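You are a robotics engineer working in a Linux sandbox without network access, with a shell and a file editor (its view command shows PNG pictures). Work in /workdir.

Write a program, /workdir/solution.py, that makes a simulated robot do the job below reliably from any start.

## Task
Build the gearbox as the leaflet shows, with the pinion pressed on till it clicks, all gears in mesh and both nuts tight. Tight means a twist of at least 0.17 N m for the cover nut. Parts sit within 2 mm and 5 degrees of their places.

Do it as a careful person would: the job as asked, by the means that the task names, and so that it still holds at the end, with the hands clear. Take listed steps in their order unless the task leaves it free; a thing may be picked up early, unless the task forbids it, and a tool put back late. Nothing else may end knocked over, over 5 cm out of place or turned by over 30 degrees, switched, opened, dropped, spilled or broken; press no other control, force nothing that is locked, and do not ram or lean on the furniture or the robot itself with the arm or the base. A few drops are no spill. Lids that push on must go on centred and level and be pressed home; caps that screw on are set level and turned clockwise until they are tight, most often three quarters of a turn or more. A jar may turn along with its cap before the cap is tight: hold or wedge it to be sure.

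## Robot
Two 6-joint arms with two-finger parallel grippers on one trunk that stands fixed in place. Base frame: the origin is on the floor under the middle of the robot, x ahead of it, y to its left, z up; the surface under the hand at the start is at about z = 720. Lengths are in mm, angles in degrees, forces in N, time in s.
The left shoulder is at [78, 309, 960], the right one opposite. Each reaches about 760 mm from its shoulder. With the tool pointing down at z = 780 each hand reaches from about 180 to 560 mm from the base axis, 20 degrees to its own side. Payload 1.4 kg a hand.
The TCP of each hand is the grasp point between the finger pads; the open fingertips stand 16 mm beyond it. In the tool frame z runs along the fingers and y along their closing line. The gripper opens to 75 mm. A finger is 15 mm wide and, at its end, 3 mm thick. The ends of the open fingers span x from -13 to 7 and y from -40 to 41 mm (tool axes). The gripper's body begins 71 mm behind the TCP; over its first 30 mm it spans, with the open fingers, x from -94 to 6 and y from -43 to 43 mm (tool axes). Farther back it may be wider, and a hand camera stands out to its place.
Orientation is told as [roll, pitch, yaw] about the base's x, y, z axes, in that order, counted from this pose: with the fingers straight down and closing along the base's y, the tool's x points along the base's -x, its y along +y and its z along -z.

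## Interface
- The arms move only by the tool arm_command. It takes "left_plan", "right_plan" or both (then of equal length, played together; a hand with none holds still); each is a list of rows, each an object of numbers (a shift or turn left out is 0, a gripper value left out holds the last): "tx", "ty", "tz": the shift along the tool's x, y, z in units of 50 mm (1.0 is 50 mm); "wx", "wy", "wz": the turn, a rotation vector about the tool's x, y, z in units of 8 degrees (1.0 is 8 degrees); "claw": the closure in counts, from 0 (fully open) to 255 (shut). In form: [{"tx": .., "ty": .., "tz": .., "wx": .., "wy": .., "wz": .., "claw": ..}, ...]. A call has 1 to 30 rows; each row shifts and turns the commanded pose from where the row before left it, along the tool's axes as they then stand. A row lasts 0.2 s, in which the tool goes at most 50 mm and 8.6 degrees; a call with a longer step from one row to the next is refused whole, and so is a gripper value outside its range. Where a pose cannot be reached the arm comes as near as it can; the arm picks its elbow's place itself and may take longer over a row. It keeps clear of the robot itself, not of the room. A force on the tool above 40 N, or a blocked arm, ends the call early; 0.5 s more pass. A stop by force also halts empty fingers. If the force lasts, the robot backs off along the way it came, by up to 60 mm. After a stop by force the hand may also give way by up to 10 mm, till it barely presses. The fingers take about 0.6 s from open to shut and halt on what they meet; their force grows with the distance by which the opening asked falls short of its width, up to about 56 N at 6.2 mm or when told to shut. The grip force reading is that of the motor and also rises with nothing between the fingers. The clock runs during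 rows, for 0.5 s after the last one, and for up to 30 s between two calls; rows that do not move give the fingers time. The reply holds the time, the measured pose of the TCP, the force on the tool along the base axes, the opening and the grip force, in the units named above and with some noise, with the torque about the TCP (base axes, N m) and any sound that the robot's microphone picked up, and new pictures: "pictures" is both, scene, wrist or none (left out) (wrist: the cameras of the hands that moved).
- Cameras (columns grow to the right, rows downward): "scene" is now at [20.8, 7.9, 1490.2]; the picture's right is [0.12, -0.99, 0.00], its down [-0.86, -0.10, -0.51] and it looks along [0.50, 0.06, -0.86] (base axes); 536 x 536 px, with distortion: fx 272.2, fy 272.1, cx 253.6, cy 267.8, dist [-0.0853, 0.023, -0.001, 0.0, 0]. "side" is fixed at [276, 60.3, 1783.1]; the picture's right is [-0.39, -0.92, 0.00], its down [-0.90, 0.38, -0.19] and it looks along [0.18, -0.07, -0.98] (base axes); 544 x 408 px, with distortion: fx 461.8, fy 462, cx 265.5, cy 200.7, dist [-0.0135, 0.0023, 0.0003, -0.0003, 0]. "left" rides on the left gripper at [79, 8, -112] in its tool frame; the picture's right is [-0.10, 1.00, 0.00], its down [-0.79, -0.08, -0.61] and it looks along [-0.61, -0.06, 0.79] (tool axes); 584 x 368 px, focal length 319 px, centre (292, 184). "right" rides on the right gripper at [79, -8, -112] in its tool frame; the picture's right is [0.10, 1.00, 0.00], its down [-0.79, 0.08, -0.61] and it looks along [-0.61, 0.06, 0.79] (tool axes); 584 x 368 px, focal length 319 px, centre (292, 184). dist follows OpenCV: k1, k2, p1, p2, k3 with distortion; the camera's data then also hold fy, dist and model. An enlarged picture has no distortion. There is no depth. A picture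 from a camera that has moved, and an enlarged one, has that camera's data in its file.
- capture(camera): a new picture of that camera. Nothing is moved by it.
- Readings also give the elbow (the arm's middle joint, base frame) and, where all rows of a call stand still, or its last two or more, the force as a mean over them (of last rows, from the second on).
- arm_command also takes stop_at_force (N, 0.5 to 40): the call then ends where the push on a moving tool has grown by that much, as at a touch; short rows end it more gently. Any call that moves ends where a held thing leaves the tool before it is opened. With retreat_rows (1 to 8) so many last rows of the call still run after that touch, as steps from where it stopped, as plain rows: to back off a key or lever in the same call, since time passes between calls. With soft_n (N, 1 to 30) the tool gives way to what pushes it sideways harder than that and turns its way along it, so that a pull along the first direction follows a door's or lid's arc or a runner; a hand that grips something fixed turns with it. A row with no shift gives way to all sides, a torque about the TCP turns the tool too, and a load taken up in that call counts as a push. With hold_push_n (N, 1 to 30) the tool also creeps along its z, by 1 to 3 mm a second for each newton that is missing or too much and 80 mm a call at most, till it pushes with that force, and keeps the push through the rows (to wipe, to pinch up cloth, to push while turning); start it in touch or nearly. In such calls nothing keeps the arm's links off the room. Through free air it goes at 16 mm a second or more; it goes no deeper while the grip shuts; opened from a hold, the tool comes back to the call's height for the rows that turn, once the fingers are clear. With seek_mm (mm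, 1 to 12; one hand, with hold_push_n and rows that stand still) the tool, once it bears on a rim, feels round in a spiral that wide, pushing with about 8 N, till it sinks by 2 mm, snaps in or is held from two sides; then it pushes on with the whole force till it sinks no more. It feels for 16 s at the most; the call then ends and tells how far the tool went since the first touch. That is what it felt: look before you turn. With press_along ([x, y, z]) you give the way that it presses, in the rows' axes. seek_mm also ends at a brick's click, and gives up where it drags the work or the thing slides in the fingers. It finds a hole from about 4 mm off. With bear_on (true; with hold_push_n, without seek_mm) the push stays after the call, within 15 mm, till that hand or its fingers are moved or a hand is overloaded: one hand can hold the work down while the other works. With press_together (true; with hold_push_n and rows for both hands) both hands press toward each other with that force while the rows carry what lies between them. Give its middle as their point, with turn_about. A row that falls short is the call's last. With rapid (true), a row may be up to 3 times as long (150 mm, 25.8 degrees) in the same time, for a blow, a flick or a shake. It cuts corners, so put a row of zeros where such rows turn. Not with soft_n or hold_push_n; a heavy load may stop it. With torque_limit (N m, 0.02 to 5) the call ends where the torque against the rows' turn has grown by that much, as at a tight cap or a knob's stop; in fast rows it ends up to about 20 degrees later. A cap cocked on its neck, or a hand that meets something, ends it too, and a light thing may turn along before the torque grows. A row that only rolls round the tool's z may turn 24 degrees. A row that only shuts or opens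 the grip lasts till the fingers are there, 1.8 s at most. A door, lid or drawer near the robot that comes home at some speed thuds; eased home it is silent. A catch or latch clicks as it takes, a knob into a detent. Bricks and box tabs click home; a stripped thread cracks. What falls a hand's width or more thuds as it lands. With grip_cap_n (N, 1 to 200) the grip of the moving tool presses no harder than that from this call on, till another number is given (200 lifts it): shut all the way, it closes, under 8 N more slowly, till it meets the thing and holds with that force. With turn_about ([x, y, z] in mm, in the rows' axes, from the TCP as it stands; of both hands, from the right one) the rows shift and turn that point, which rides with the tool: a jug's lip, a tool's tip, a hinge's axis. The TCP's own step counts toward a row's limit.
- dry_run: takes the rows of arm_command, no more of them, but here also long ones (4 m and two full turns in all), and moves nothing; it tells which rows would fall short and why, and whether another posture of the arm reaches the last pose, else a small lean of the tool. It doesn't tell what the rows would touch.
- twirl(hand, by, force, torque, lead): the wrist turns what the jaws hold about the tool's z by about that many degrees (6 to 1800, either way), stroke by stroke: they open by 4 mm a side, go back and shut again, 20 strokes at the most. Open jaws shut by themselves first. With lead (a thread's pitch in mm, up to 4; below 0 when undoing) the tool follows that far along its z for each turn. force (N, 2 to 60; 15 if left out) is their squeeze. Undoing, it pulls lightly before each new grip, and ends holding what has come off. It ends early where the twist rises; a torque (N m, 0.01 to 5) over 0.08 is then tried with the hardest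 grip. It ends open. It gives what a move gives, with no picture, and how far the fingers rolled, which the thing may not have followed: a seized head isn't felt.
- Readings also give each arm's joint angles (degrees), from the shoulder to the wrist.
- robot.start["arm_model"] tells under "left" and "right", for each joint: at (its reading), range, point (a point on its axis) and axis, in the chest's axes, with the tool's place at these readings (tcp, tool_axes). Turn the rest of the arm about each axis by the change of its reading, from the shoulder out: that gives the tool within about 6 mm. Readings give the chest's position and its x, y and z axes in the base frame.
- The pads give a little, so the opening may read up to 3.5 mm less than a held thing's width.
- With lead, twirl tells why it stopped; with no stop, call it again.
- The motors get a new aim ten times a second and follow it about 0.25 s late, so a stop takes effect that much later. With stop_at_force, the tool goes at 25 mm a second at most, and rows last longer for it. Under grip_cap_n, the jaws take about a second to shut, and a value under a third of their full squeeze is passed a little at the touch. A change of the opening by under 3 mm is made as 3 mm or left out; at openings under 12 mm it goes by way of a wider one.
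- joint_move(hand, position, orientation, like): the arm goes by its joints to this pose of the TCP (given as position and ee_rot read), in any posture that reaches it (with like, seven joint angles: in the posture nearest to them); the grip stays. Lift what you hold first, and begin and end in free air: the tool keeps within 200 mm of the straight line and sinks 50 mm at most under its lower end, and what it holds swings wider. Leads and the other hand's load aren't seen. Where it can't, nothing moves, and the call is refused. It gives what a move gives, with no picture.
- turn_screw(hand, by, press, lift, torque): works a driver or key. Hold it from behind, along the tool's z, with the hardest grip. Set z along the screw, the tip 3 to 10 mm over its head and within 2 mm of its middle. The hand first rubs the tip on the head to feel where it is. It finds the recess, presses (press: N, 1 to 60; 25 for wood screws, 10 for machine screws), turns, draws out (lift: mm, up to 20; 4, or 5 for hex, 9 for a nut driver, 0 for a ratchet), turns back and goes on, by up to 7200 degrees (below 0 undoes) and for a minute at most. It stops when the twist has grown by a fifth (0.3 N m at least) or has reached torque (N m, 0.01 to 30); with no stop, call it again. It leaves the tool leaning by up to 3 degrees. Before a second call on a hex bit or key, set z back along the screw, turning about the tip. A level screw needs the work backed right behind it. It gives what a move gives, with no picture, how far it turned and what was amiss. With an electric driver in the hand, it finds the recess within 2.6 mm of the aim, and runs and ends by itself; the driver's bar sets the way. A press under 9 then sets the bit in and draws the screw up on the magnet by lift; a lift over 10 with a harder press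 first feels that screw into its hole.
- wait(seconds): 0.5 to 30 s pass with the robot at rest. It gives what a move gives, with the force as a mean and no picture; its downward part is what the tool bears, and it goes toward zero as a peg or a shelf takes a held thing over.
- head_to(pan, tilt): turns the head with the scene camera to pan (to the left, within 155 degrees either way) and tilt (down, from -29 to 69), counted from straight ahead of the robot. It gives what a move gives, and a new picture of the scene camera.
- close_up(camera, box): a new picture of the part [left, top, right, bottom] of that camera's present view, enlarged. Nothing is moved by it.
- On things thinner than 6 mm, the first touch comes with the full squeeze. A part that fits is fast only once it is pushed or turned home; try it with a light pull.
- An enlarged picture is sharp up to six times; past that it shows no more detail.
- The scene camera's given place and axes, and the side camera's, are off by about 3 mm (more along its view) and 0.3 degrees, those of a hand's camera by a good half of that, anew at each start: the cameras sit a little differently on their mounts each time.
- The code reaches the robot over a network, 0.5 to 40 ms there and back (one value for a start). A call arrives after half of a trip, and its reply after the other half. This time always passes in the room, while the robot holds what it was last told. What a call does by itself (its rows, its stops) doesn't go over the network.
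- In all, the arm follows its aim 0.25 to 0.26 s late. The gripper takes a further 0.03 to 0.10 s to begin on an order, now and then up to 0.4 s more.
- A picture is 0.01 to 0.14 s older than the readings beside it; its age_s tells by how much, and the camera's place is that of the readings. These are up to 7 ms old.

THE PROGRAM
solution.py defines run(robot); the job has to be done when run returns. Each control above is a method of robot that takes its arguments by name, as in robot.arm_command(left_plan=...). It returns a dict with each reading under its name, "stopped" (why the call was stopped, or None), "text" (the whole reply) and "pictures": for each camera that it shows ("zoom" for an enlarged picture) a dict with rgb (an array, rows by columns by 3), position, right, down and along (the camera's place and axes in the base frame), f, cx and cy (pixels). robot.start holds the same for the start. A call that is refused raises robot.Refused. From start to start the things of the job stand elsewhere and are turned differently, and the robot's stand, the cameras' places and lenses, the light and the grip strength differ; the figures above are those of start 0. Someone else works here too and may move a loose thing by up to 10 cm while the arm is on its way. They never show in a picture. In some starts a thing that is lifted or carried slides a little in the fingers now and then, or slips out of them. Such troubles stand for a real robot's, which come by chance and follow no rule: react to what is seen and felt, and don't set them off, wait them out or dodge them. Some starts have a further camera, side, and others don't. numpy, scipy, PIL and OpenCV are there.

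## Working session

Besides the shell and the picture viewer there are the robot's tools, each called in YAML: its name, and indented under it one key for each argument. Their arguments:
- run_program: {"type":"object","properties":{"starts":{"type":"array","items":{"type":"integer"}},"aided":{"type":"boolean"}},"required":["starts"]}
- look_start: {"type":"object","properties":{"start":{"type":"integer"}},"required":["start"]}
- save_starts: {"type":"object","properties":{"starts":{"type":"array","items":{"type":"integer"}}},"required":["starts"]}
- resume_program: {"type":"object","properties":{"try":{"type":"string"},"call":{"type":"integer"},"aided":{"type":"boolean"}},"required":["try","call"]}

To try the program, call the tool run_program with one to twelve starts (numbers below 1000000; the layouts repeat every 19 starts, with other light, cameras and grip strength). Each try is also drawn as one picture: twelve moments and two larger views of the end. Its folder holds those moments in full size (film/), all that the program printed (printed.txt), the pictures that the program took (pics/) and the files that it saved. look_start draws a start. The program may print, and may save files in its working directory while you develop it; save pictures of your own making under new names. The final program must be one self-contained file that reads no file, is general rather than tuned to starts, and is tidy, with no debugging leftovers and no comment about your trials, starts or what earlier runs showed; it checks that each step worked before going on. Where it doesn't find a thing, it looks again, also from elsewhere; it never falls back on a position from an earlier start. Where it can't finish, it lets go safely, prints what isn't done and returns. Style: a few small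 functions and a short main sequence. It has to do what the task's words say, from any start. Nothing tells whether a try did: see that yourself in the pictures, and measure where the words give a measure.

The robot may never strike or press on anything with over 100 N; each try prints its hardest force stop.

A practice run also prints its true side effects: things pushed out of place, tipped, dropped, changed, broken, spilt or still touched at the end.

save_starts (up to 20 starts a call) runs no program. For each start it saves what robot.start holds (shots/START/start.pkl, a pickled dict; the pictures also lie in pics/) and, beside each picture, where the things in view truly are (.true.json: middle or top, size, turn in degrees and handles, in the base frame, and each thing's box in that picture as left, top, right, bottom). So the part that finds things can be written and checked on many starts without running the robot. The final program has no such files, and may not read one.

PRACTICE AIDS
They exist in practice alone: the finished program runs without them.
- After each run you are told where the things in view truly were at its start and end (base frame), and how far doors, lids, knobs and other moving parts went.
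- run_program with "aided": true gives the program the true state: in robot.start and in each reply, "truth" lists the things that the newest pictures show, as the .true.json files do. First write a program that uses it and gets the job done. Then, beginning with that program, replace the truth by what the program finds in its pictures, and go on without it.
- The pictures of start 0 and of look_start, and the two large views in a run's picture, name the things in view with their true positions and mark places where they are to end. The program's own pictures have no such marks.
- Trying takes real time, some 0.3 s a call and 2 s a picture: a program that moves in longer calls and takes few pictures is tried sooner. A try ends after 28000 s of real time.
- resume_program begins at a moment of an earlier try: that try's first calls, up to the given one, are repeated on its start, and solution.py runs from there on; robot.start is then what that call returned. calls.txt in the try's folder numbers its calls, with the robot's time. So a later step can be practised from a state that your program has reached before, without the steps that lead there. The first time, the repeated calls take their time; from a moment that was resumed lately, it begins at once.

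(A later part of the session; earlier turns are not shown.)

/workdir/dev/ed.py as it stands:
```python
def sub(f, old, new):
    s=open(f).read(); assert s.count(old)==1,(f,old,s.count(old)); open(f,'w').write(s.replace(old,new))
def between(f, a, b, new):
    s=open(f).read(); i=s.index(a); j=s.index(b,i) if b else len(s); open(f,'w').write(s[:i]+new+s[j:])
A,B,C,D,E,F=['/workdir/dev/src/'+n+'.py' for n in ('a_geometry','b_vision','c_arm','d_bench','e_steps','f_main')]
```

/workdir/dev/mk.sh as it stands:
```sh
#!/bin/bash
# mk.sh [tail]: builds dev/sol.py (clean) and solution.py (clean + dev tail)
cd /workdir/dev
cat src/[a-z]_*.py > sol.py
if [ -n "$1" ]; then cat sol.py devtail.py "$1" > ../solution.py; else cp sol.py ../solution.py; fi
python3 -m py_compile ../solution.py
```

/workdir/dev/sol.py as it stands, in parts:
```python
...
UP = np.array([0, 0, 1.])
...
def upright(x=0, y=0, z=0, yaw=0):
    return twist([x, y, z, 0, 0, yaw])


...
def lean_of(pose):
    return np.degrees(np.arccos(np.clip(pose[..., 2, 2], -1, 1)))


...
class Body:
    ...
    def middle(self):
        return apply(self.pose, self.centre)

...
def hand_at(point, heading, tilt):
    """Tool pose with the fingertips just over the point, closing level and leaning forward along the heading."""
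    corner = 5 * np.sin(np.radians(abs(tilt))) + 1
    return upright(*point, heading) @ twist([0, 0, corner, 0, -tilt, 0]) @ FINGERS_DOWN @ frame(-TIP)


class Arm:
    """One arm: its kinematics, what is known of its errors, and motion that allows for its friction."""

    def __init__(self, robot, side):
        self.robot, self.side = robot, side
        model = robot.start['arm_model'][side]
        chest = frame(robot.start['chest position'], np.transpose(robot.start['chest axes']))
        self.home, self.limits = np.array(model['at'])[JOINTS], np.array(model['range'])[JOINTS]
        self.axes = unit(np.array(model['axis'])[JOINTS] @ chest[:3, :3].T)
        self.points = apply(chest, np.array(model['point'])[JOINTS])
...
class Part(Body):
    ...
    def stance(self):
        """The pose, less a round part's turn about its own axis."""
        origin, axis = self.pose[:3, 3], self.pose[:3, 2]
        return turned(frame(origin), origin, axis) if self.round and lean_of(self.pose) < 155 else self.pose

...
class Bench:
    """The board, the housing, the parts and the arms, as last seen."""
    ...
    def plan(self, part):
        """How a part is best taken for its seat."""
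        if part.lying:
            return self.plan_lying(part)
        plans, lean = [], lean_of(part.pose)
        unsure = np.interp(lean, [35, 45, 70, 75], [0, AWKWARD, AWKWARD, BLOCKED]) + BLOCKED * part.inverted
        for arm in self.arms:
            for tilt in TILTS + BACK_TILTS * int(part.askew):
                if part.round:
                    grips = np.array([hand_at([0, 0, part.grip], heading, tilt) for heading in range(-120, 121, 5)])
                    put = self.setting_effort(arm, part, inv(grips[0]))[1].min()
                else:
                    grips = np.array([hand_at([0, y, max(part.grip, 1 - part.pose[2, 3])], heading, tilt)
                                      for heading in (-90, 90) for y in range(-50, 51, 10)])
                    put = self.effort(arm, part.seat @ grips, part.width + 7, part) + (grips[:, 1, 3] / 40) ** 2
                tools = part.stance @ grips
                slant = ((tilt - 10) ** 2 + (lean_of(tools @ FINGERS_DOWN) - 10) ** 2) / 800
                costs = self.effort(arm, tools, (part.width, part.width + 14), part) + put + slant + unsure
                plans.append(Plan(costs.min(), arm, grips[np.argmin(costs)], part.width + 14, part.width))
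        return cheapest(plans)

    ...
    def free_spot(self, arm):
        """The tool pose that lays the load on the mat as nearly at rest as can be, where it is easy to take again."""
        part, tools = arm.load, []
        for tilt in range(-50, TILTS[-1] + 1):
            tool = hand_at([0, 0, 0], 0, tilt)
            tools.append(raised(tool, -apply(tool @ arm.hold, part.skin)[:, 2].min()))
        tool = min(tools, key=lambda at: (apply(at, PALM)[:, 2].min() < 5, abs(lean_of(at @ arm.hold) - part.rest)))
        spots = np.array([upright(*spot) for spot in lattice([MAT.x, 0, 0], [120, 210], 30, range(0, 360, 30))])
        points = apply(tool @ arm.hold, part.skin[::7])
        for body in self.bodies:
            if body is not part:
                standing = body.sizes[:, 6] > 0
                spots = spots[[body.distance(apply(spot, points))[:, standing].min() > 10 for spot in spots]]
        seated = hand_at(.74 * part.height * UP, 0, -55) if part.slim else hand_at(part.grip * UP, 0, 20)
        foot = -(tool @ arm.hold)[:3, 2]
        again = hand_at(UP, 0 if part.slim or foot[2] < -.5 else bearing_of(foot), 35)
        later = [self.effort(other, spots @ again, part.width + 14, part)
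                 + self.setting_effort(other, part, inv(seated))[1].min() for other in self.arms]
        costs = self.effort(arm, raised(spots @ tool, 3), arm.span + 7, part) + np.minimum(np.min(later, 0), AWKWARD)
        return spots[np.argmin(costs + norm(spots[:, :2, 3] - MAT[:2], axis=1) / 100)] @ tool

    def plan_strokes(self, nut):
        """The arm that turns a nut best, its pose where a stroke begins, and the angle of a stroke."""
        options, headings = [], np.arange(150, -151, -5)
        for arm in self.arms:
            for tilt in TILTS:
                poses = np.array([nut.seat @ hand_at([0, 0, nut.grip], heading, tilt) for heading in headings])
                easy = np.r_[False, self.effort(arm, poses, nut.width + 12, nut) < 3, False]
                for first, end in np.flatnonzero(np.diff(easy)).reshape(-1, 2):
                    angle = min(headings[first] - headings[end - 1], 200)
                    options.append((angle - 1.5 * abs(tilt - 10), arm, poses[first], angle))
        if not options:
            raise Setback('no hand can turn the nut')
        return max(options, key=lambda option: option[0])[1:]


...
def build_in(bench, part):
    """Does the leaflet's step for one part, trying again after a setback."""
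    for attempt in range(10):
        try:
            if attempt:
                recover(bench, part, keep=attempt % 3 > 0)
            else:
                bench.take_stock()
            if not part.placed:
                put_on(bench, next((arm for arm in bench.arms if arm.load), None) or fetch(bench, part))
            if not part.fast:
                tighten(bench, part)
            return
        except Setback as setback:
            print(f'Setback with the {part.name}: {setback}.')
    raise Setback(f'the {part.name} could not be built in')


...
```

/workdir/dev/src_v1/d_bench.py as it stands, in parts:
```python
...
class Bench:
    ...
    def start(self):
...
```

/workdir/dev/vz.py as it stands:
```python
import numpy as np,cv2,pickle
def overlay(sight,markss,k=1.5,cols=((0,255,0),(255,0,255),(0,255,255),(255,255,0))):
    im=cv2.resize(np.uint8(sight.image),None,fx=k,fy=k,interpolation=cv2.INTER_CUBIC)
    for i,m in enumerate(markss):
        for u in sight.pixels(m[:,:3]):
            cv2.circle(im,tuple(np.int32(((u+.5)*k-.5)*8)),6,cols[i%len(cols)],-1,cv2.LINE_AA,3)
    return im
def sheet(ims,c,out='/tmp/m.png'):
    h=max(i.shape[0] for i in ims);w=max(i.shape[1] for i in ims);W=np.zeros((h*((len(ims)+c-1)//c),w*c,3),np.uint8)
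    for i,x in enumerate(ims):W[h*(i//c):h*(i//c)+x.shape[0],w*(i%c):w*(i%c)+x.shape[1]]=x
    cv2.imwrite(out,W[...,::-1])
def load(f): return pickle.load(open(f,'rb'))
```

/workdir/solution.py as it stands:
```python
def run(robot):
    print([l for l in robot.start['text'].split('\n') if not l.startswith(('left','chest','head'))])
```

```bash
cd /workdir; grep -H "===== strokes" runs/0*/dev.log | sed 's/runs.//; s/.dev.log:===== strokes//' | paste - - - | head -40; cat dev/u3.py | head -20; ls dev/*.py | tr '\n' ' '
```

```text
025_start12 left tilt 10 heading 65 185	025_start12 right tilt 10 heading 130 200	026_start19 left tilt 30 heading 40 130
026_start19 right tilt 30 heading 90 140	026_start21 left tilt 10 heading 70 200	026_start21 right tilt 10 heading 130 200
027_start100 left tilt 30 heading 40 130	027_start100 right tilt 25 heading 90 135	032_start200 left tilt 10 heading 65 175
032_start200 right tilt 10 heading 110 160	032_start203 left tilt 10 heading 60 160	032_start203 left tilt 10 heading 35 155
032_start206 left tilt 10 heading 65 175	032_start206 right tilt 10 heading 115 170	032_start207 left tilt 10 heading 80 200
032_start207 left tilt 10 heading 80 200	032_start207 right tilt 10 heading 135 200	032_start208 left tilt 25 heading 45 125
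032_start208 right tilt 35 heading 90 125	035_start12 left tilt 10 heading 70 190	035_start12 right tilt 10 heading 130 200
035_start3 left tilt 10 heading 85 195	035_start9 right tilt 18 heading 90 125	
import sys,time,glob; sys.path.insert(0,'/workdir/dev')
from lk import *
from vz import load
np.set_printoptions(precision=1,suppress=True,linewidth=160)
PL=[(65,170),(-125,100),(-125,55),(-125,10),(-25,-175),(55,255),(-30,190),(60,-255),(-45,262),(-45,-262),(-135,-175),(-135,255),(-135,195)]
def head(f):
    d=f.split('/lk/')[0]; b=Bench(types.SimpleNamespace(start=load(d+'/st/start.pkl'))); st,S=load(f); b.work=st['work']
    for p,x in zip(b.parts,st['parts']): p.__dict__.update(x)
    return b,[Sight(dict(rgb=im,f=f,cx=c[0]+.5,cy=c[1]+.5),cam) for im,cam,f,c in S]
def cases():
    for s in (1,3,4,7,11,15):
        r=types.SimpleNamespace(start=load(f'../shots/{s}/start.pkl'));P=load(f'../runs/007_start{s}/head.pkl')
        r.close_up=lambda **k:dict(pictures=dict(zoom=P.pop(0)))
        b=Bench(r); b.find_board(); yield s,b,b.head_sights()
    for d in sorted(glob.glob('/workdir/runs/0[2-9]*')):
        f=sorted(glob.glob(d+'/lk/head_00*'))
        if f: yield (d[-11:],*head(f[0]))
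if __name__=='__main__':
  for s,b,S in cases():
    t=time.time(); b.park=lambda a:0; b.head_sights=lambda:S; b.survey(); out=[]
dev/base0.py dev/devtail.py dev/dr.py dev/drops.py dev/e1.py dev/e2.py dev/e3.py dev/e4.py dev/ed.py dev/kin.py dev/lk.py dev/mont.py dev/ortho.py dev/sol.py dev/t1.py dev/t2.py dev/t3.py dev/t4.py dev/t5.py dev/t6.py dev/t7.py dev/t8.py dev/t9.py dev/tab.py dev/u1.py dev/u10.py dev/u11.py dev/u12.py dev/u13.py dev/u14.py dev/u15.py dev/u16.py dev/u17.py dev/u18.py dev/u19.py dev/u2.py dev/u3.py dev/u4.py dev/u5.py dev/u6.py dev/u7.py dev/u8.py dev/u9.py dev/v1.py dev/v2.py dev/v3.py dev/v4.py dev/v5.py dev/v6.py dev/v7.py dev/v8.py dev/v9.py dev/vis0.py dev/vz.py dev/w1.py dev/w2.py dev/x0.py dev/x1.py dev/x10.py dev/x11.py dev/x2.py dev/x3.py dev/x4.py dev/x5.py dev/x6.py dev/x7.py dev/x8.py dev/x9.py 
```

resume_program:
  try: "044_start307"
  call: 823

```text
start 307: the program ran to its end; ended at 1240 s after 0 calls; force stops 0; side effects: gb nut is still touched; picture: runs/045_start307/film.png
truly, at the start (base frame, mm): gear axle middle [422.0, 190.0, 772.0], turned -90.0 degrees; gear axle middle [422.0, 145.0, 772.0], turned -90.0 degrees; gear axle middle [422.0, 100.0, 772.0], turned -90.0 degrees; white gear middle [522.0, -85.0, 748.0], turned -90.0 degrees; yellow gear middle [602.0, 345.0, 748.0], turned -90.0 degrees; red gear middle [517.0, 280.0, 748.0], turned -90.0 degrees; blue output gear middle [607.0, -165.0, 769.0], turned -90.0 degrees; cover pillar middle [502.0, 352.0, 760.0], turned -90.0 degrees; cover pillar middle [502.0, -172.0, 760.0], turned -90.0 degrees; bearing cover middle [412.0, -85.0, 752.0], turned -90.0 degrees; motor pinion middle [612.0, 260.0, 746.0], turned -90.0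 degrees; cover nut middle [412.0, 345.0, 746.0], turned -90.0 degrees; cover nut middle [412.0, 285.0, 746.0], turned -90.0 degrees; grey work board middle [507.0, 90.0, 739.0], turned -90.0 degrees; motor housing middle [547.0, 90.0, 784.0], turned -90.0 degrees
truly, at the end (base frame, mm): gear axle middle [547.0, 132.0, 793.0], turned -86.0 degrees; gear axle middle [547.0, 100.0, 793.0], turned -88.0 degrees; gear axle middle [547.0, 66.0, 793.0], turned -86.0 degrees; white gear middle [548.0, 132.0, 784.0], turned -110.0 degrees; yellow gear middle [548.0, 100.0, 791.0], turned -155.0 degrees; red gear middle [547.0, 66.0, 798.0], turned -133.0 degrees; blue output gear middle [547.0, 31.0, 808.0], turned -64.0 degrees; cover pillar middle [548.0, 187.0, 794.0], turned -109.0 degrees; cover pillar middle [546.0, -9.0, 794.0], turned -39.0 degrees; bearing cover middle [547.0, 90.0, 820.0], turned -90.0 degrees; motor pinion middle [547.0, 162.0, 781.0], turned -162.0 degrees; cover nut middle [548.0, 187.0, 826.0], turned -108.0 degrees; cover nut middle [546.0, -9.0, 826.0], turned -127.0 degrees; motor housing middle [547.0, 90.0, 784.0], turned -90.0 degrees; grey work board middle [507.0, 90.0, 739.0], turned -90.0 degrees; gearbox leaflet middle [868.0, -2.0, 853.0], turned -104.0 degrees
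['time: 1239.6', 'right_position: [544.5, -3.9, 850.6]', 'right_ee_rot: [-5.7, -36.4, 87.3]', 'right_force: [-4.3, -0.4, 0.6]', 'right_torque: [0.05, 0.02, -0.05]', 'right_grip_width: 22.4', 'right_grip_force: 52.2', 'right_joint angles: [26.7, 56.0, 0.0, 54.8, 44.0, 62.3, -52.4]', 'right_elbow: [273.0, -192.1, 1107.9]', "right joints allow a turn about the tool's z of: [170.0, -60.0]", 'stopped in row 5 (right hand): the torque grew by the amount asked; the commanded pose is now the measured one']
```

```bash
cd /workdir/runs/044_start307; ls pics | grep png | awk -F_ '$1>150 && $1<225' | tr '\n' ' '; sed -n '146,168p;384,404p' calls.txt | awk '{printf "%s:%s:%s ", $1,$2,substr($4,1,1)}'; python3 - <<'E'
import cv2,glob,numpy as np
al=sorted(glob.glob('pics/*.png'))
zs=[int(f[5:8]) for f in al if 'zoom' in f]
print(zs)
def seg(a,b): return [f for f in al if a<int(f[5:8])<b and 'zoom' not in f]
fs=seg(zs[12],zs[13])+seg(zs[14],zs[15])[:6]+seg(425,442)+seg(443,470)[:6]
ims=[]
for f in fs:
    im=cv2.imread(f)[0:300,120:460].copy(); cv2.putText(im,f[5:-4],(3,16),0,.6,(0,255,255),2); ims.append(im)
while len(ims)%5: ims.append(ims[0]*0)
cv2.imwrite('/tmp/a.png',np.vstack([np.hstack(ims[i:i+5]) for i in range(0,len(ims),5)]))
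E
```

```text
153_left.png 156_left.png 159_left.png 162_left.png 167_left.png 170_zoom.png 171_zoom.png 174_left.png 176_left.png 178_left.png 184_left.png 187_left.png 192_zoom.png 193_zoom.png 196_left.png 199_right.png 203_left.png 205_left.png 207_left.png 213_left.png 216_left.png 220_left.png 222_left.png 146:204.1:c 147:204.3:c 148:212.7:a 149:212.7:c 150:214.7:a 151:214.7:c 152:216.8:a 153:216.8:c 154:219.1:a 155:220.0:a 156:220.9:a 157:221.8:a 158:222.8:a 159:222.8:c 160:224.0:a 161:224.0:c 162:226.2:a 163:228.0:a 164:229.0:a 165:233.1:a 166:233.1:c 167:233.2:c 168:242.2:a 384:535.5:c 385:535.6:c 386:541.7:a 387:541.7:c 388:544.0:a 389:544.0:c 390:545.2:a 391:545.2:c 392:547.3:a 393:548.2:a 394:548.3:c 395:549.8:a 396:549.8:c 397:552.0:a 398:554.2:a 399:556.2:a 400:557.1:a 401:562.0:a 402:562.0:c 403:562.1:c 404:587.8:a [3, 4, 6, 7, 9, 47, 48, 88, 89, 132, 133, 170, 171, 192, 193, 236, 237, 279, 280, 325, 326, 357, 358, 388, 389, 424, 425, 442, 443, 495, 496, 610, 611, 657, 658, 703, 704, 762, 763, 801, 802]
```

View /tmp/a.png

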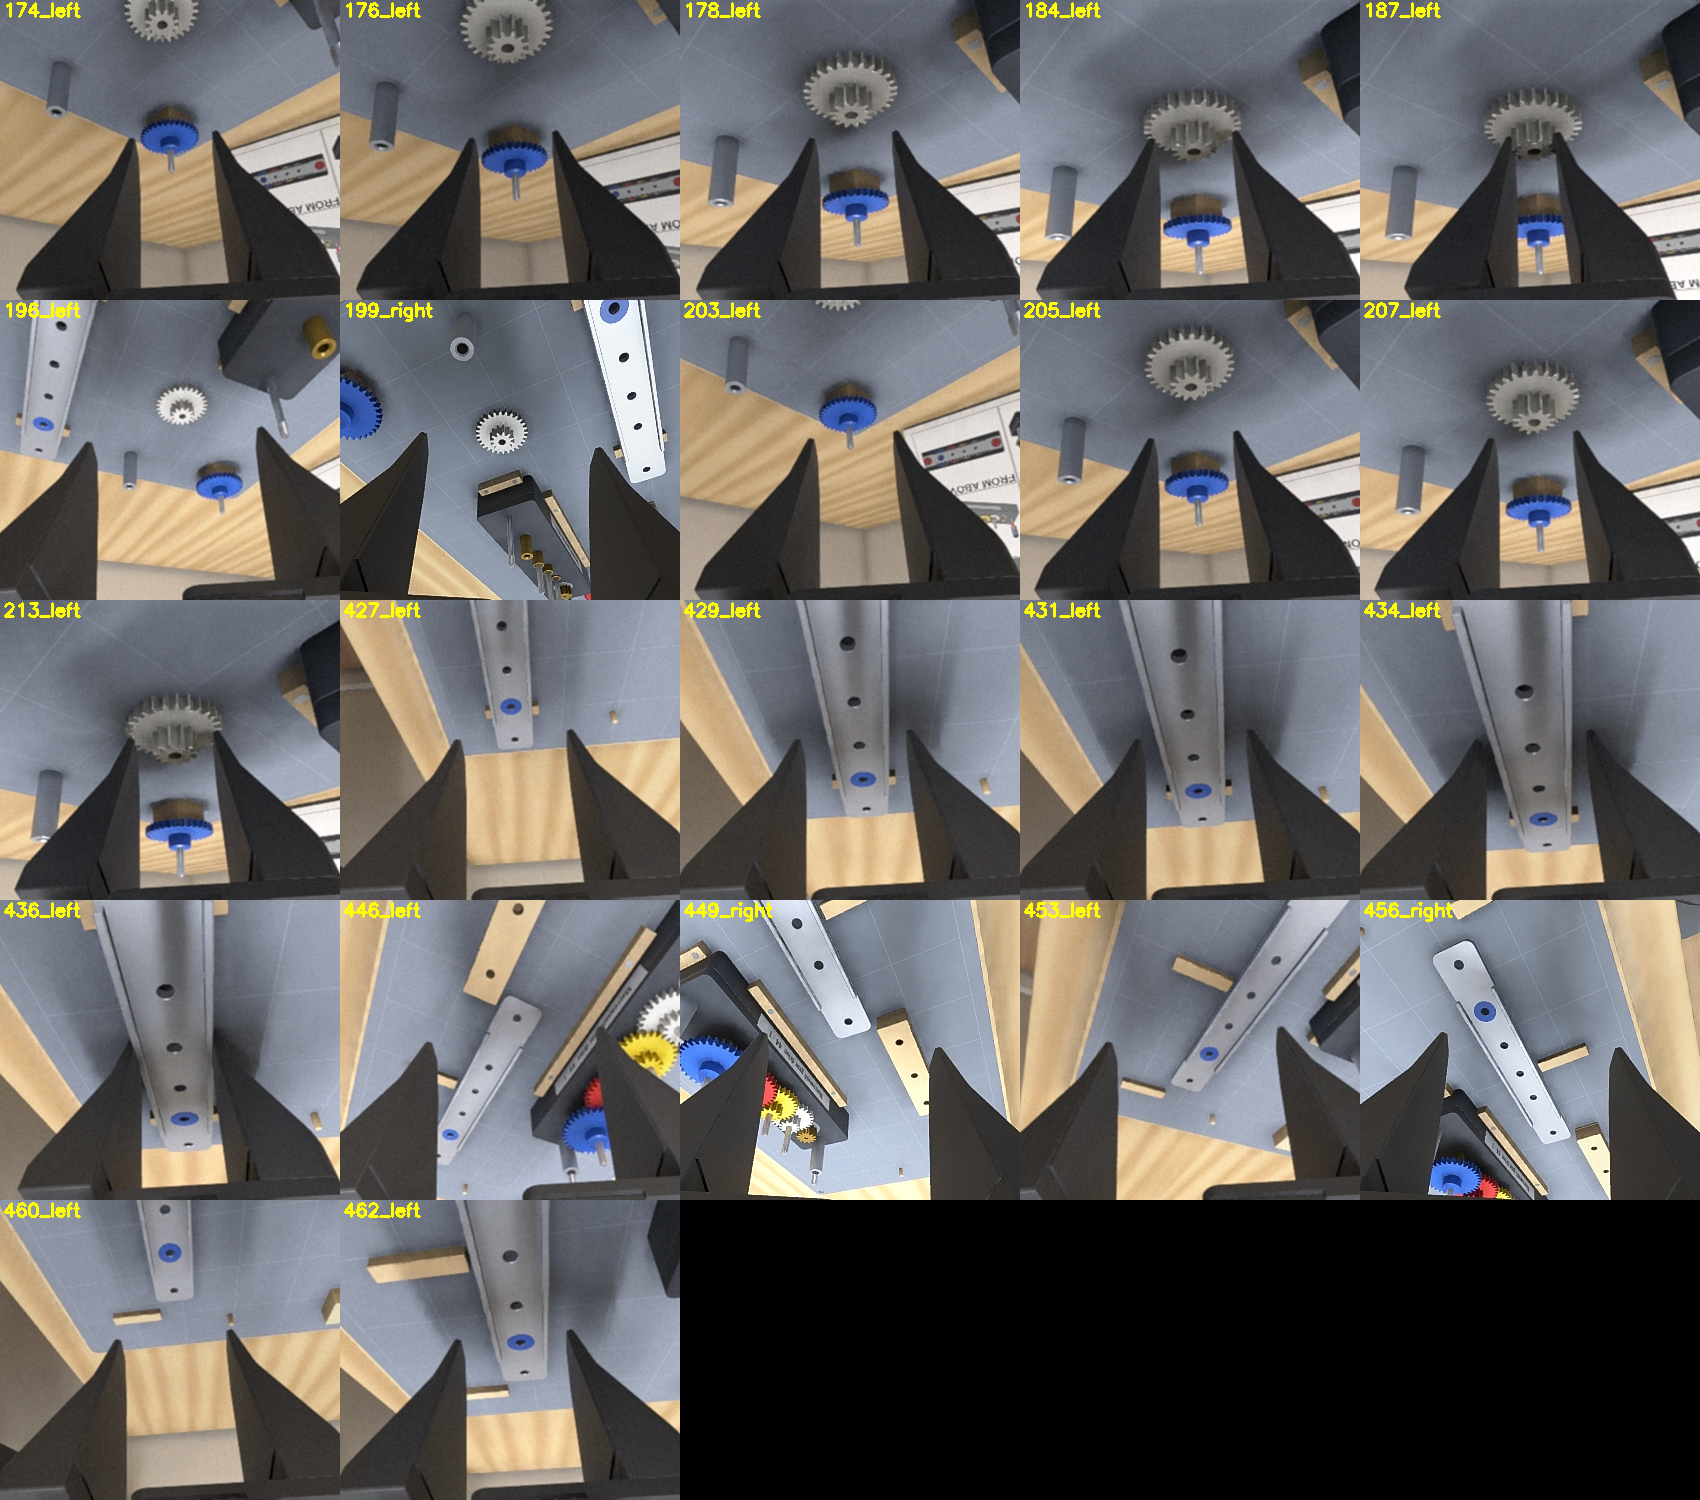

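```bash
cd /workdir/dev; cat > /tmp/t6.py <<'E'
import sys; sys.path.insert(0,'/workdir/dev')
from ed import *
sub(C,"""class Arm:
""","""def hand_round(height, heading, tilt):
    \"\"\"Tool pose for a round thing that stands at the origin; the more the fingers lean, the farther they reach past its middle.\"\"\"
    return upright(yaw=heading) @ hand_at([max(tilt - 10, 0) / 9, 0, height], 0, tilt)


class Arm:
""".replace("Tool pose for a round thing that stands at the origin; the more the fingers lean, the farther they reach past its middle.","Tool pose for a round thing at the origin; the more the fingers lean, the farther they reach past its axis."))
sub(D,"hand_at([0, 0, part.grip], heading, tilt)","hand_round(part.grip, heading, tilt)")
sub(D,"hand_at([0, 0, nut.grip], heading, tilt)","hand_round(nut.grip, heading, tilt)")
sub(D,"else hand_at(part.grip * UP, 0, 20)","else hand_round(part.grip, 0, 20)")
sub(F,"for attempt in range(10):","for attempt in range(12):")
E
python3 /tmp/t6.py && ./mk.sh && cp -r src src_v9 && awk 'length > 120' sol.py | wc -l; cat tab.py | head -30
```

```text
0
import re,glob,sys,pickle,numpy as np
for d in sorted(glob.glob('/workdir/runs/%s*'%sys.argv[1])):
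    print(d[14:]); cur=None; out=[]
    for l in open(d+'/dev.log'):
        if l.startswith('DROPPING'): cur=[l[9:].rsplit(' ',2)[0]]; out.append(cur); seen=set(); cnt={}
        elif l.startswith('-- build_in'): cur=None
        elif cur is not None:
            t=None
            m=re.search(r'fallen .* q([\d.]+) \[(.*?)\] axis .* lean (\d+) true (.*)',l)
            if m and sum(x.startswith('F') for x in cur)<1: t='F q%s %s lean %s true %s'%(m[1],np.array(m[2].split(),float).round().astype(int).tolist(),m[3],[round(float(v)) for v in m[4].strip('() \n').split(',')] if m[4].strip() else '')
            if l.startswith('    landings') and 'L' not in seen: seen.add('L'); t='L'+str([np.array(x.split(),float).round().astype(int).tolist() for x in re.findall(r'array\(\[(.*?)\]\)',l.replace(',',' '))][:3])
            m=re.match(r'    seek .* \[(.*)\]',l)
            if m and 'S' not in seen and cur[0] in l: seen.add('S'); t='S'+str(np.array(m[1].split(),float).round().astype(int).tolist()[:3])
            if l.startswith('SETBACK') and 'no longer' not in l:
                k=l.split(None,3)[3].strip()[:34].replace(cur[0],'~').replace('the ','')
                if k not in seen: seen.add(k); t='!'+k
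            if l.startswith('GAVE'): t='GAVE UP'
            if t and 'could not' not in t: cur.append(t)
    for c in out: print('  ',' | '.join(c)[:330])
```

```bash
cd /workdir/dev; cat > y1.py <<'E'
import sys,pickle,types,glob,json; sys.path.insert(0,'/workdir/dev')
from sol import *
from multiprocessing import Pool
PL=[(65,170),(-125,100),(-125,55),(-125,10),(-25,-175),(55,255),(-30,190),(60,-255),(-45,262),(-45,-262),(-135,-175),(-135,255),(-135,195)]
def one(xy):
    b=Bench(types.SimpleNamespace(start=pickle.load(open('/workdir/runs/039_start303/st/start.pkl','rb')))); b.work=upright(*xy,740)
    for a in b.arms: a.work=b.work
    for p,q in zip(b.parts,PL): p.pose=upright(*q,p.stand)
    out=[]
    for p in b.parts:
        r=b.plan(p); t=p.stance@r.grip; out.append('%s%.0f/%.0f'%(r.arm.side[0],r.cost,np.degrees(np.arctan2(-t[2,0],-t[2,2])))); p.pose=p.seat.copy(); p.placed=True
        if p.name=='nut':
            a,s,ang=b.plan_strokes(p); out.append('[%s t%.0f a%d]'%(a.side[0],180-lean_of(s),ang))
    return str(xy)+' '+' '.join(out)
if __name__=='__main__':
    with Pool(2) as P:
        for o in P.imap(one,[(547,-60),(547,-10),(547,40),(547,90),(497,140),(397,-60),(397,140),(447,40)]): print(o,flush=True)
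E
time python3 y1.py
```

```text
(547, -60) l5/35 r1/30 r1/25 r1/25 r2/25 l3/35 l2/40 r1/25 l1/25 r1/18 r4/30 l3/25 [l t35 a120] r3/25 [r t18 a145]
(547, -10) l5/30 l1/30 r1/30 r1/30 r3/40 l1/30 l2/35 r1/25 l1/25 r2/25 l4/40 l3/25 [l t35 a140] r4/35 [r t25 a135]
(547, 40) l5/25 l1/25 l1/25 l1/30 l3/40 l1/25 l1/30 r1/30 l0/18 r2/30 l3/35 l3/18 [l t25 a145] l5/40 [r t30 a120]
(547, 90) l5/25 l0/18 l1/25 l1/25 l2/35 l1/25 l1/25 r2/35 l0/18 r2/35 l3/30 l3/18 [l t10 a150] l4/35 [r t40 a115]
(497, 140) l4/18 l0/10 l0/10 l0/10 l1/25 l0/18 l0/10 r1/30 l0/10 l1/30 l1/10 l3/10 [l t10 a195] l3/18 [l t18 a145]
(397, -60) l3/10 r0/10 r0/10 r0/10 r0/10 l0/18 l0/18 r0/10 l0/10 r1/10 r1/10 l3/10 [l t10 a195] r3/10 [r t10 a200]
(397, 140) l3/10 l0/10 l0/10 l0/10 l1/10 l0/18 l0/10 r0/18 l0/10 r0/10 l1/10 l3/10 [l t10 a200] l3/-0 [r t10 a200]
(447, 40) l3/10 l0/10 l0/10 l0/18 r1/25 l0/18 l0/10 r0/10 l0/10 r0/10 l1/18 l3/10 [l t10 a195] l3/25 [r t10 a195]
real	1m35.857s
user	2m59.479s
sys	0m3.184s
```

run_program:
  starts: [326,309,322,310,311]

```text
start 326: the program ran to its end; ended at 945 s after 660 calls; force stops 0; side effects: none; picture: runs/046_start326/film.png
truly, at the start (base frame, mm): gear axle middle [422.0, 190.0, 772.0], turned -90.0 degrees; gear axle middle [422.0, 145.0, 772.0], turned -90.0 degrees; gear axle middle [422.0, 100.0, 772.0], turned -90.0 degrees; white gear middle [522.0, -85.0, 748.0], turned -90.0 degrees; yellow gear middle [602.0, 345.0, 748.0], turned -90.0 degrees; red gear middle [517.0, 280.0, 748.0], turned -90.0 degrees; blue output gear middle [607.0, -165.0, 769.0], turned -90.0 degrees; cover pillar middle [502.0, 352.0, 760.0], turned -90.0 degrees; cover pillar middle [502.0, -172.0, 760.0], turned -90.0 degrees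; bearing cover middle [412.0, -85.0, 752.0], turned -90.0 degrees; motor pinion middle [612.0, 260.0, 746.0], turned -90.0 degrees; cover nut middle [412.0, 345.0, 746.0], turned -90.0 degrees; cover nut middle [412.0, 285.0, 746.0], turned -90.0 degrees; grey work board middle [507.0, 90.0, 739.0], turned -90.0 degrees; motor housing middle [547.0, 90.0, 784.0], turned -90.0 degrees
truly, at the end (base frame, mm): gear axle middle [547.0, 132.0, 793.0], turned -95.0 degrees; gear axle middle [547.0, 100.0, 793.0], turned -88.0 degrees; gear axle middle [547.0, 66.0, 793.0], turned -93.0 degrees; white gear middle [547.0, 132.0, 784.0], turned -96.0 degrees; yellow gear middle [547.0, 100.0, 791.0], turned -147.0 degrees; red gear middle [547.0, 67.0, 798.0], turned -126.0 degrees; blue output gear middle [547.0, 31.0, 808.0], turned -67.0 degrees; cover pillar middle [547.0, 187.0, 794.0], turned -111.0 degrees; cover pillar middle [547.0, -9.0, 794.0], turned -33.0 degrees; bearing cover middle [547.0, 90.0, 820.0], turned -90.0 degrees; motor pinion middle [547.0, 162.0, 781.0], turned -163.0 degrees; cover nut middle [547.0, 187.0, 826.0], turned -106.0 degrees; cover nut middle [546.0, -9.0, 826.0], turned -126.0 degrees
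truly, parts that move: motor spindle turns from 0 (shut) to 360 (open) degrees: 0 at the start, 0 to 2.8 on the way, 2.8 at the end
The gearbox is built.

start 309: the program ran to its end; ended at 959 s after 653 calls; force stops 0; side effects: none; picture: runs/046_start309/film.png
truly, at the start (base frame, mm): gear axle middle [422.0, 90.0, 772.0], turned -90.0 degrees; gear axle middle [422.0, 45.0, 772.0], turned -90.0 degrees; gear axle middle [422.0, 0.0, 772.0], turned -90.0 degrees; white gear middle [522.0, -185.0, 748.0], turned -90.0 degrees; yellow gear middle [602.0, 245.0, 748.0], turned -90.0 degrees; red gear middle [517.0, 180.0, 748.0], turned -90.0 degrees; blue output gear middle [607.0, -265.0, 769.0], turned -90.0 degrees; cover pillar middle [502.0, 252.0, 760.0], turned -90.0 degrees; cover pillar middle [502.0, -272.0, 760.0], turned -90.0 degrees; bearing cover middle [412.0, -185.0, 752.0], turned -90.0 degrees; motor pinion middle [612.0, 160.0, 746.0], turned -90.0 degrees; cover nut middle [412.0, 245.0, 746.0], turned -90.0 degrees; cover nut middle [412.0, 185.0, 746.0], turned -90.0 degrees; grey work board middle [507.0, -10.0, 739.0], turned -90.0 degrees; motor housing middle [547.0, -10.0, 784.0], turned -90.0 degrees; motor spindle middle [547.0, 62.0, 779.0], turned to 0.0 degrees (shut 0.0, open 360.0)
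truly, at the end (base frame, mm): gear axle middle [547.0, 31.0, 793.0], turned -93.0 degrees; gear axle middle [547.0, -1.0, 793.0], turned -102.0 degrees; gear axle middle [547.0, -34.0, 793.0], turned -94.0 degrees; white gear middle [547.0, 32.0, 784.0], turned -21.0 degrees; yellow gear middle [547.0, 0.0, 791.0], turned -105.0 degrees; red gear middle [547.0, -34.0, 798.0], turned -97.0 degrees; blue output gear middle [547.0, -69.0, 808.0], turned -66.0 degrees; cover pillar middle [547.0, 87.0, 794.0], turned -106.0 degrees; cover pillar middle [547.0, -109.0, 794.0], turned -17.0 degrees; bearing cover middle [547.0, -10.0, 820.0], turned -90.0 degrees; motor pinion middle [547.0, 62.0, 781.0], turned -161.0 degrees; cover nut middle [547.0, 87.0, 826.0], turned -111.0 degrees; cover nut middle [547.0, -109.0, 826.0], turned -125.0 degrees
truly, parts that move: motor spindle turns from 0 (shut) to 360 (open) degrees: 0 at the start, -0.2 to 0 on the way, -0.2 at the end
The gearbox is built.

start 322: the program ran to its end; ended at 1192 s after 799 calls; force stops 0; side effects: none; picture: runs/046_start322/film.png
truly, at the start (base frame, mm): gear axle middle [422.0, 140.0, 772.0], turned -90.0 degrees; gear axle middle [422.0, 95.0, 772.0], turned -90.0 degrees; gear axle middle [422.0, 50.0, 772.0], turned -90.0 degrees; white gear middle [522.0, -135.0, 748.0], turned -90.0 degrees; yellow gear middle [602.0, 295.0, 748.0], turned -90.0 degrees; red gear middle [517.0, 230.0, 748.0], turned -90.0 degrees; blue output gear middle [607.0, -215.0, 769.0], turned -90.0 degrees; cover pillar middle [502.0, 302.0, 760.0], turned -90.0 degrees; cover pillar middle [502.0, -222.0, 760.0], turned -90.0 degrees; bearing cover middle [412.0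, -135.0, 752.0], turned -90.0 degrees; motor pinion middle [612.0, 210.0, 746.0], turned -90.0 degrees; cover nut middle [412.0, 295.0, 746.0], turned -90.0 degrees; cover nut middle [412.0, 235.0, 746.0], turned -90.0 degrees
truly, at the end (base frame, mm): gear axle middle [547.0, 81.0, 793.0], turned -92.0 degrees; gear axle middle [547.0, 49.0, 793.0], turned -89.0 degrees; gear axle middle [547.0, 16.0, 793.0], turned -89.0 degrees; white gear middle [547.0, 81.0, 784.0], turned -89.0 degrees; yellow gear middle [547.0, 50.0, 791.0], turned -151.0 degrees; red gear middle [547.0, 16.0, 798.0], turned -111.0 degrees; blue output gear middle [546.0, -19.0, 808.0], turned -72.0 degrees; cover pillar middle [548.0, 137.0, 794.0], turned -106.0 degrees; cover pillar middle [547.0, -59.0, 794.0], turned -16.0 degrees; bearing cover middle [547.0, 40.0, 820.0], turned -90.0 degrees; motor pinion middle [547.0, 112.0, 781.0], turned -149.0 degrees; cover nut middle [548.0, 137.0, 826.0], turned -97.0 degrees; cover nut middle [546.0, -59.0, 826.0], turned -115.0 degrees
truly, parts that move: motor spindle turns from 0 (shut) to 360 (open) degrees: 0 at the start, 0 to 5.5 on the way, 5.5 at the end
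Setback with the cover: the cover does not go down.
Setback with the cover: the cover cannot go on as it is held.
Setback with the cover: the cover cannot go on as it is held.
The gearbox is built.

start 310: the program ran to its end; ended at 907 s after 618 calls; force stops 0; side effects: none; picture: runs/046_start310/film.png
truly, at the start (base frame, mm): gear axle middle [322.0, 240.0, 772.0], turned -90.0 degrees; gear axle middle [322.0, 195.0, 772.0], turned -90.0 degrees; gear axle middle [322.0, 150.0, 772.0], turned -90.0 degrees; white gear middle [422.0, -35.0, 748.0], turned -90.0 degrees; yellow gear middle [502.0, 395.0, 748.0], turned -90.0 degrees; red gear middle [417.0, 330.0, 748.0], turned -90.0 degrees; blue output gear middle [507.0, -115.0, 769.0], turned -90.0 degrees; cover pillar middle [402.0, 402.0, 760.0], turned -90.0 degrees; cover pillar middle [402.0, -122.0, 760.0], turned -90.0 degrees; bearing cover middle [312.0, -35.0, 752.0], turned -90.0 degrees; motor pinion middle [512.0, 310.0, 746.0], turned -90.0 degrees; cover nut middle [312.0, 395.0, 746.0], turned -90.0 degrees; cover nut middle [312.0, 335.0, 746.0], turned -90.0 degrees; motor spindle middle [447.0, 212.0, 779.0], turned to 0.0 degrees (shut 0.0, open 360.0); motor housing middle [447.0, 140.0, 784.0], turned -90.0 degrees; grey work board middle [407.0, 140.0, 739.0], turned -90.0 degrees
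truly, at the end (base frame, mm): gear axle middle [447.0, 182.0, 793.0], turned -96.0 degrees; gear axle middle [447.0, 150.0, 793.0], turned -87.0 degrees; gear axle middle [447.0, 117.0, 793.0], turned -77.0 degrees; white gear middle [447.0, 182.0, 784.0], turned -118.0 degrees; yellow gear middle [447.0, 150.0, 791.0], turned -163.0 degrees; red gear middle [447.0, 117.0, 798.0], turned -130.0 degrees; blue output gear middle [446.0, 82.0, 808.0], turned -66.0 degrees; cover pillar middle [447.0, 238.0, 794.0], turned -116.0 degrees; cover pillar middle [446.0, 42.0, 794.0], turned -31.0 degrees; bearing cover middle [446.0, 141.0, 820.0], turned -90.0 degrees; motor pinion middle [447.0, 212.0, 781.0], turned -145.0 degrees; cover nut middle [447.0, 237.0, 826.0], turned -119.0 degrees; cover nut middle [446.0, 41.0, 826.0], turned -131.0 degrees; grey work board middle [407.0, 140.0, 739.0], turned -90.0 degrees; motor housing middle [447.0, 140.0, 784.0], turned -90.0 degrees
truly, parts that move: motor spindle turns from 0 (shut) to 360 (open) degrees: 0 at the start, -0.1 to 0.5 on the way, 0.5 at the end
The gearbox is built.

start 311: the program ran to its end; ended at 1649 s after 1008 calls; force stops 0; side effects: none; picture: runs/046_start311/film.png
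truly, at the start (base frame, mm): gear axle middle [372.0, 40.0, 772.0], turned -90.0 degrees; gear axle middle [372.0, -5.0, 772.0], turned -90.0 degrees; gear axle middle [372.0, -50.0, 772.0], turned -90.0 degrees; white gear middle [472.0, -235.0, 748.0], turned -90.0 degrees; yellow gear middle [552.0, 195.0, 748.0], turned -90.0 degrees; red gear middle [467.0, 130.0, 748.0], turned -90.0 degrees; blue output gear middle [557.0, -315.0, 769.0], turned -90.0 degrees; cover pillar middle [452.0, 202.0, 760.0], turned -90.0 degrees; cover pillar middle [452.0, -322.0, 760.0], turned -90.0 degrees; bearing cover middle [362.0, -235.0, 752.0], turned -90.0 degrees; motor pinion middle [562.0, 110.0, 746.0], turned -90.0 degrees; cover nut middle [362.0, 195.0, 746.0], turned -90.0 degrees; cover nut middle [362.0, 135.0, 746.0], turned -90.0 degrees; grey work board middle [457.0, -60.0, 739.0], turned -90.0 degrees; motor housing middle [497.0, -60.0, 784.0], turned -90.0 degrees; motor spindle middle [497.0, 12.0, 779.0], turned to 0.0 degrees (shut 0.0, open 360.0)
truly, at the end (base frame, mm): gear axle middle [497.0, -19.0, 793.0], turned -103.0 degrees; gear axle middle [497.0, -51.0, 793.0], turned -96.0 degrees; gear axle middle [497.0, -84.0, 793.0], turned -103.0 degrees; white gear middle [497.0, -19.0, 784.0], turned -52.0 degrees; yellow gear middle [497.0, -51.0, 791.0], turned -130.0 degrees; red gear middle [497.0, -84.0, 798.0], turned -120.0 degrees; blue output gear middle [497.0, -119.0, 808.0], turned -69.0 degrees; cover pillar middle [497.0, 36.0, 794.0], turned -107.0 degrees; cover pillar middle [497.0, -159.0, 794.0], turned 0.0 degrees; bearing cover middle [497.0, -60.0, 820.0], turned -90.0 degrees; motor pinion middle [497.0, 12.0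, 781.0], turned -150.0 degrees; cover nut middle [497.0, 37.0, 826.0], turned 111.0 degrees; cover nut middle [497.0, -159.0, 826.0], turned -137.0 degrees
truly, parts that move: motor spindle turns from 0 (shut) to 360 (open) degrees: 0 at the start, -0.2 to 1.1 on the way, 1.1 at the end
Setback with the nut: stopped in row 8 (left hand): the held thing left the tool; the commanded pose is now the measured one.
Setback with the nut: the nut is not at its place.
Setback with the nut: the nut is not at its place.
Setback with the nut: the nut is not at its place.
Setback with the nut: the nut does not get fast.
The gearbox is built.
```

```bash
cd /workdir/runs; cat > /workdir/dev/sheet.py <<'E'
import cv2,glob,numpy as np,sys
d,a,b=sys.argv[1],int(sys.argv[2]),int(sys.argv[3]); step=int(sys.argv[4]) if len(sys.argv)>4 else 1
al=sorted(glob.glob('/workdir/runs/%s/pics/*.png'%d),key=lambda f:int(f.split('/')[-1].split('_')[0])); num=lambda f:int(f.split('/')[-1].split('_')[0])
fs=[f for f in al if a<=num(f)<=b and 'zoom' not in f][::step]; ims=[]
for f in fs:
    im=cv2.resize(cv2.imread(f)[0:290,130:450],None,fx=.8,fy=.8,interpolation=cv2.INTER_AREA); cv2.putText(im,f.split('/')[-1][:-4],(3,16),0,.55,(0,255,255),2); ims.append(im)
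while len(ims)%7: ims.append(ims[0]*0)
cv2.imwrite('/tmp/a.png',np.vstack([np.hstack(ims[i:i+7]) for i in range(0,len(ims),7)])); print(len(fs))
E
for d in 046_start311 046_start322; do ls $d/pics | grep zoom.png | sed 's/_zoom.png//' | sort -n | tr '\n' ' '; echo; grep close_up $d/calls.txt | awk '{printf "%s(%d) ",$1,$2}'; echo; done
```

```text
003 004 006 007 009 052 053 088 089 128 129 164 165 205 206 240 241 272 273 321 322 356 357 392 393 430 431 448 449 483 484 536 537 572 573 617 618 774 775 804 805 838 839 955 956 
3(4) 4(7) 5(7) 6(30) 7(30) 42(81) 43(81) 72(121) 73(121) 107(164) 108(165) 139(206) 140(207) 177(256) 178(256) 209(300) 210(300) 239(341) 240(341) 285(394) 286(394) 318(435) 319(435) 352(479) 353(479) 389(527) 390(527) 406(548) 407(548) 439(610) 440(610) 490(698) 491(698) 524(768) 525(768) 567(844) 568(845) 719(1108) 720(1108) 748(1155) 749(1156) 781(1223) 782(1223) 895(1443) 896(1443) 
003 004 006 007 009 067 068 106 107 151 152 189 190 240 241 272 273 321 322 369 370 412 413 450 451 524 525 575 576 710 711 
3(4) 4(6) 5(6) 6(29) 7(29) 55(91) 56(92) 88(133) 89(134) 128(184) 129(184) 162(229) 163(230) 209(290) 210(290) 239(333) 240(333) 285(387) 286(388) 331(441) 332(441) 372(489) 373(489) 408(537) 409(537) 479(643) 480(643) 527(743) 528(743) 658(955) 659(955) 
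```

```bash
cd /workdir/dev; python3 sheet.py 046_start311 431 776; cp /tmp/a.png /tmp/b.png; python3 sheet.py 046_start311 776 956
```

```text
79
45
```

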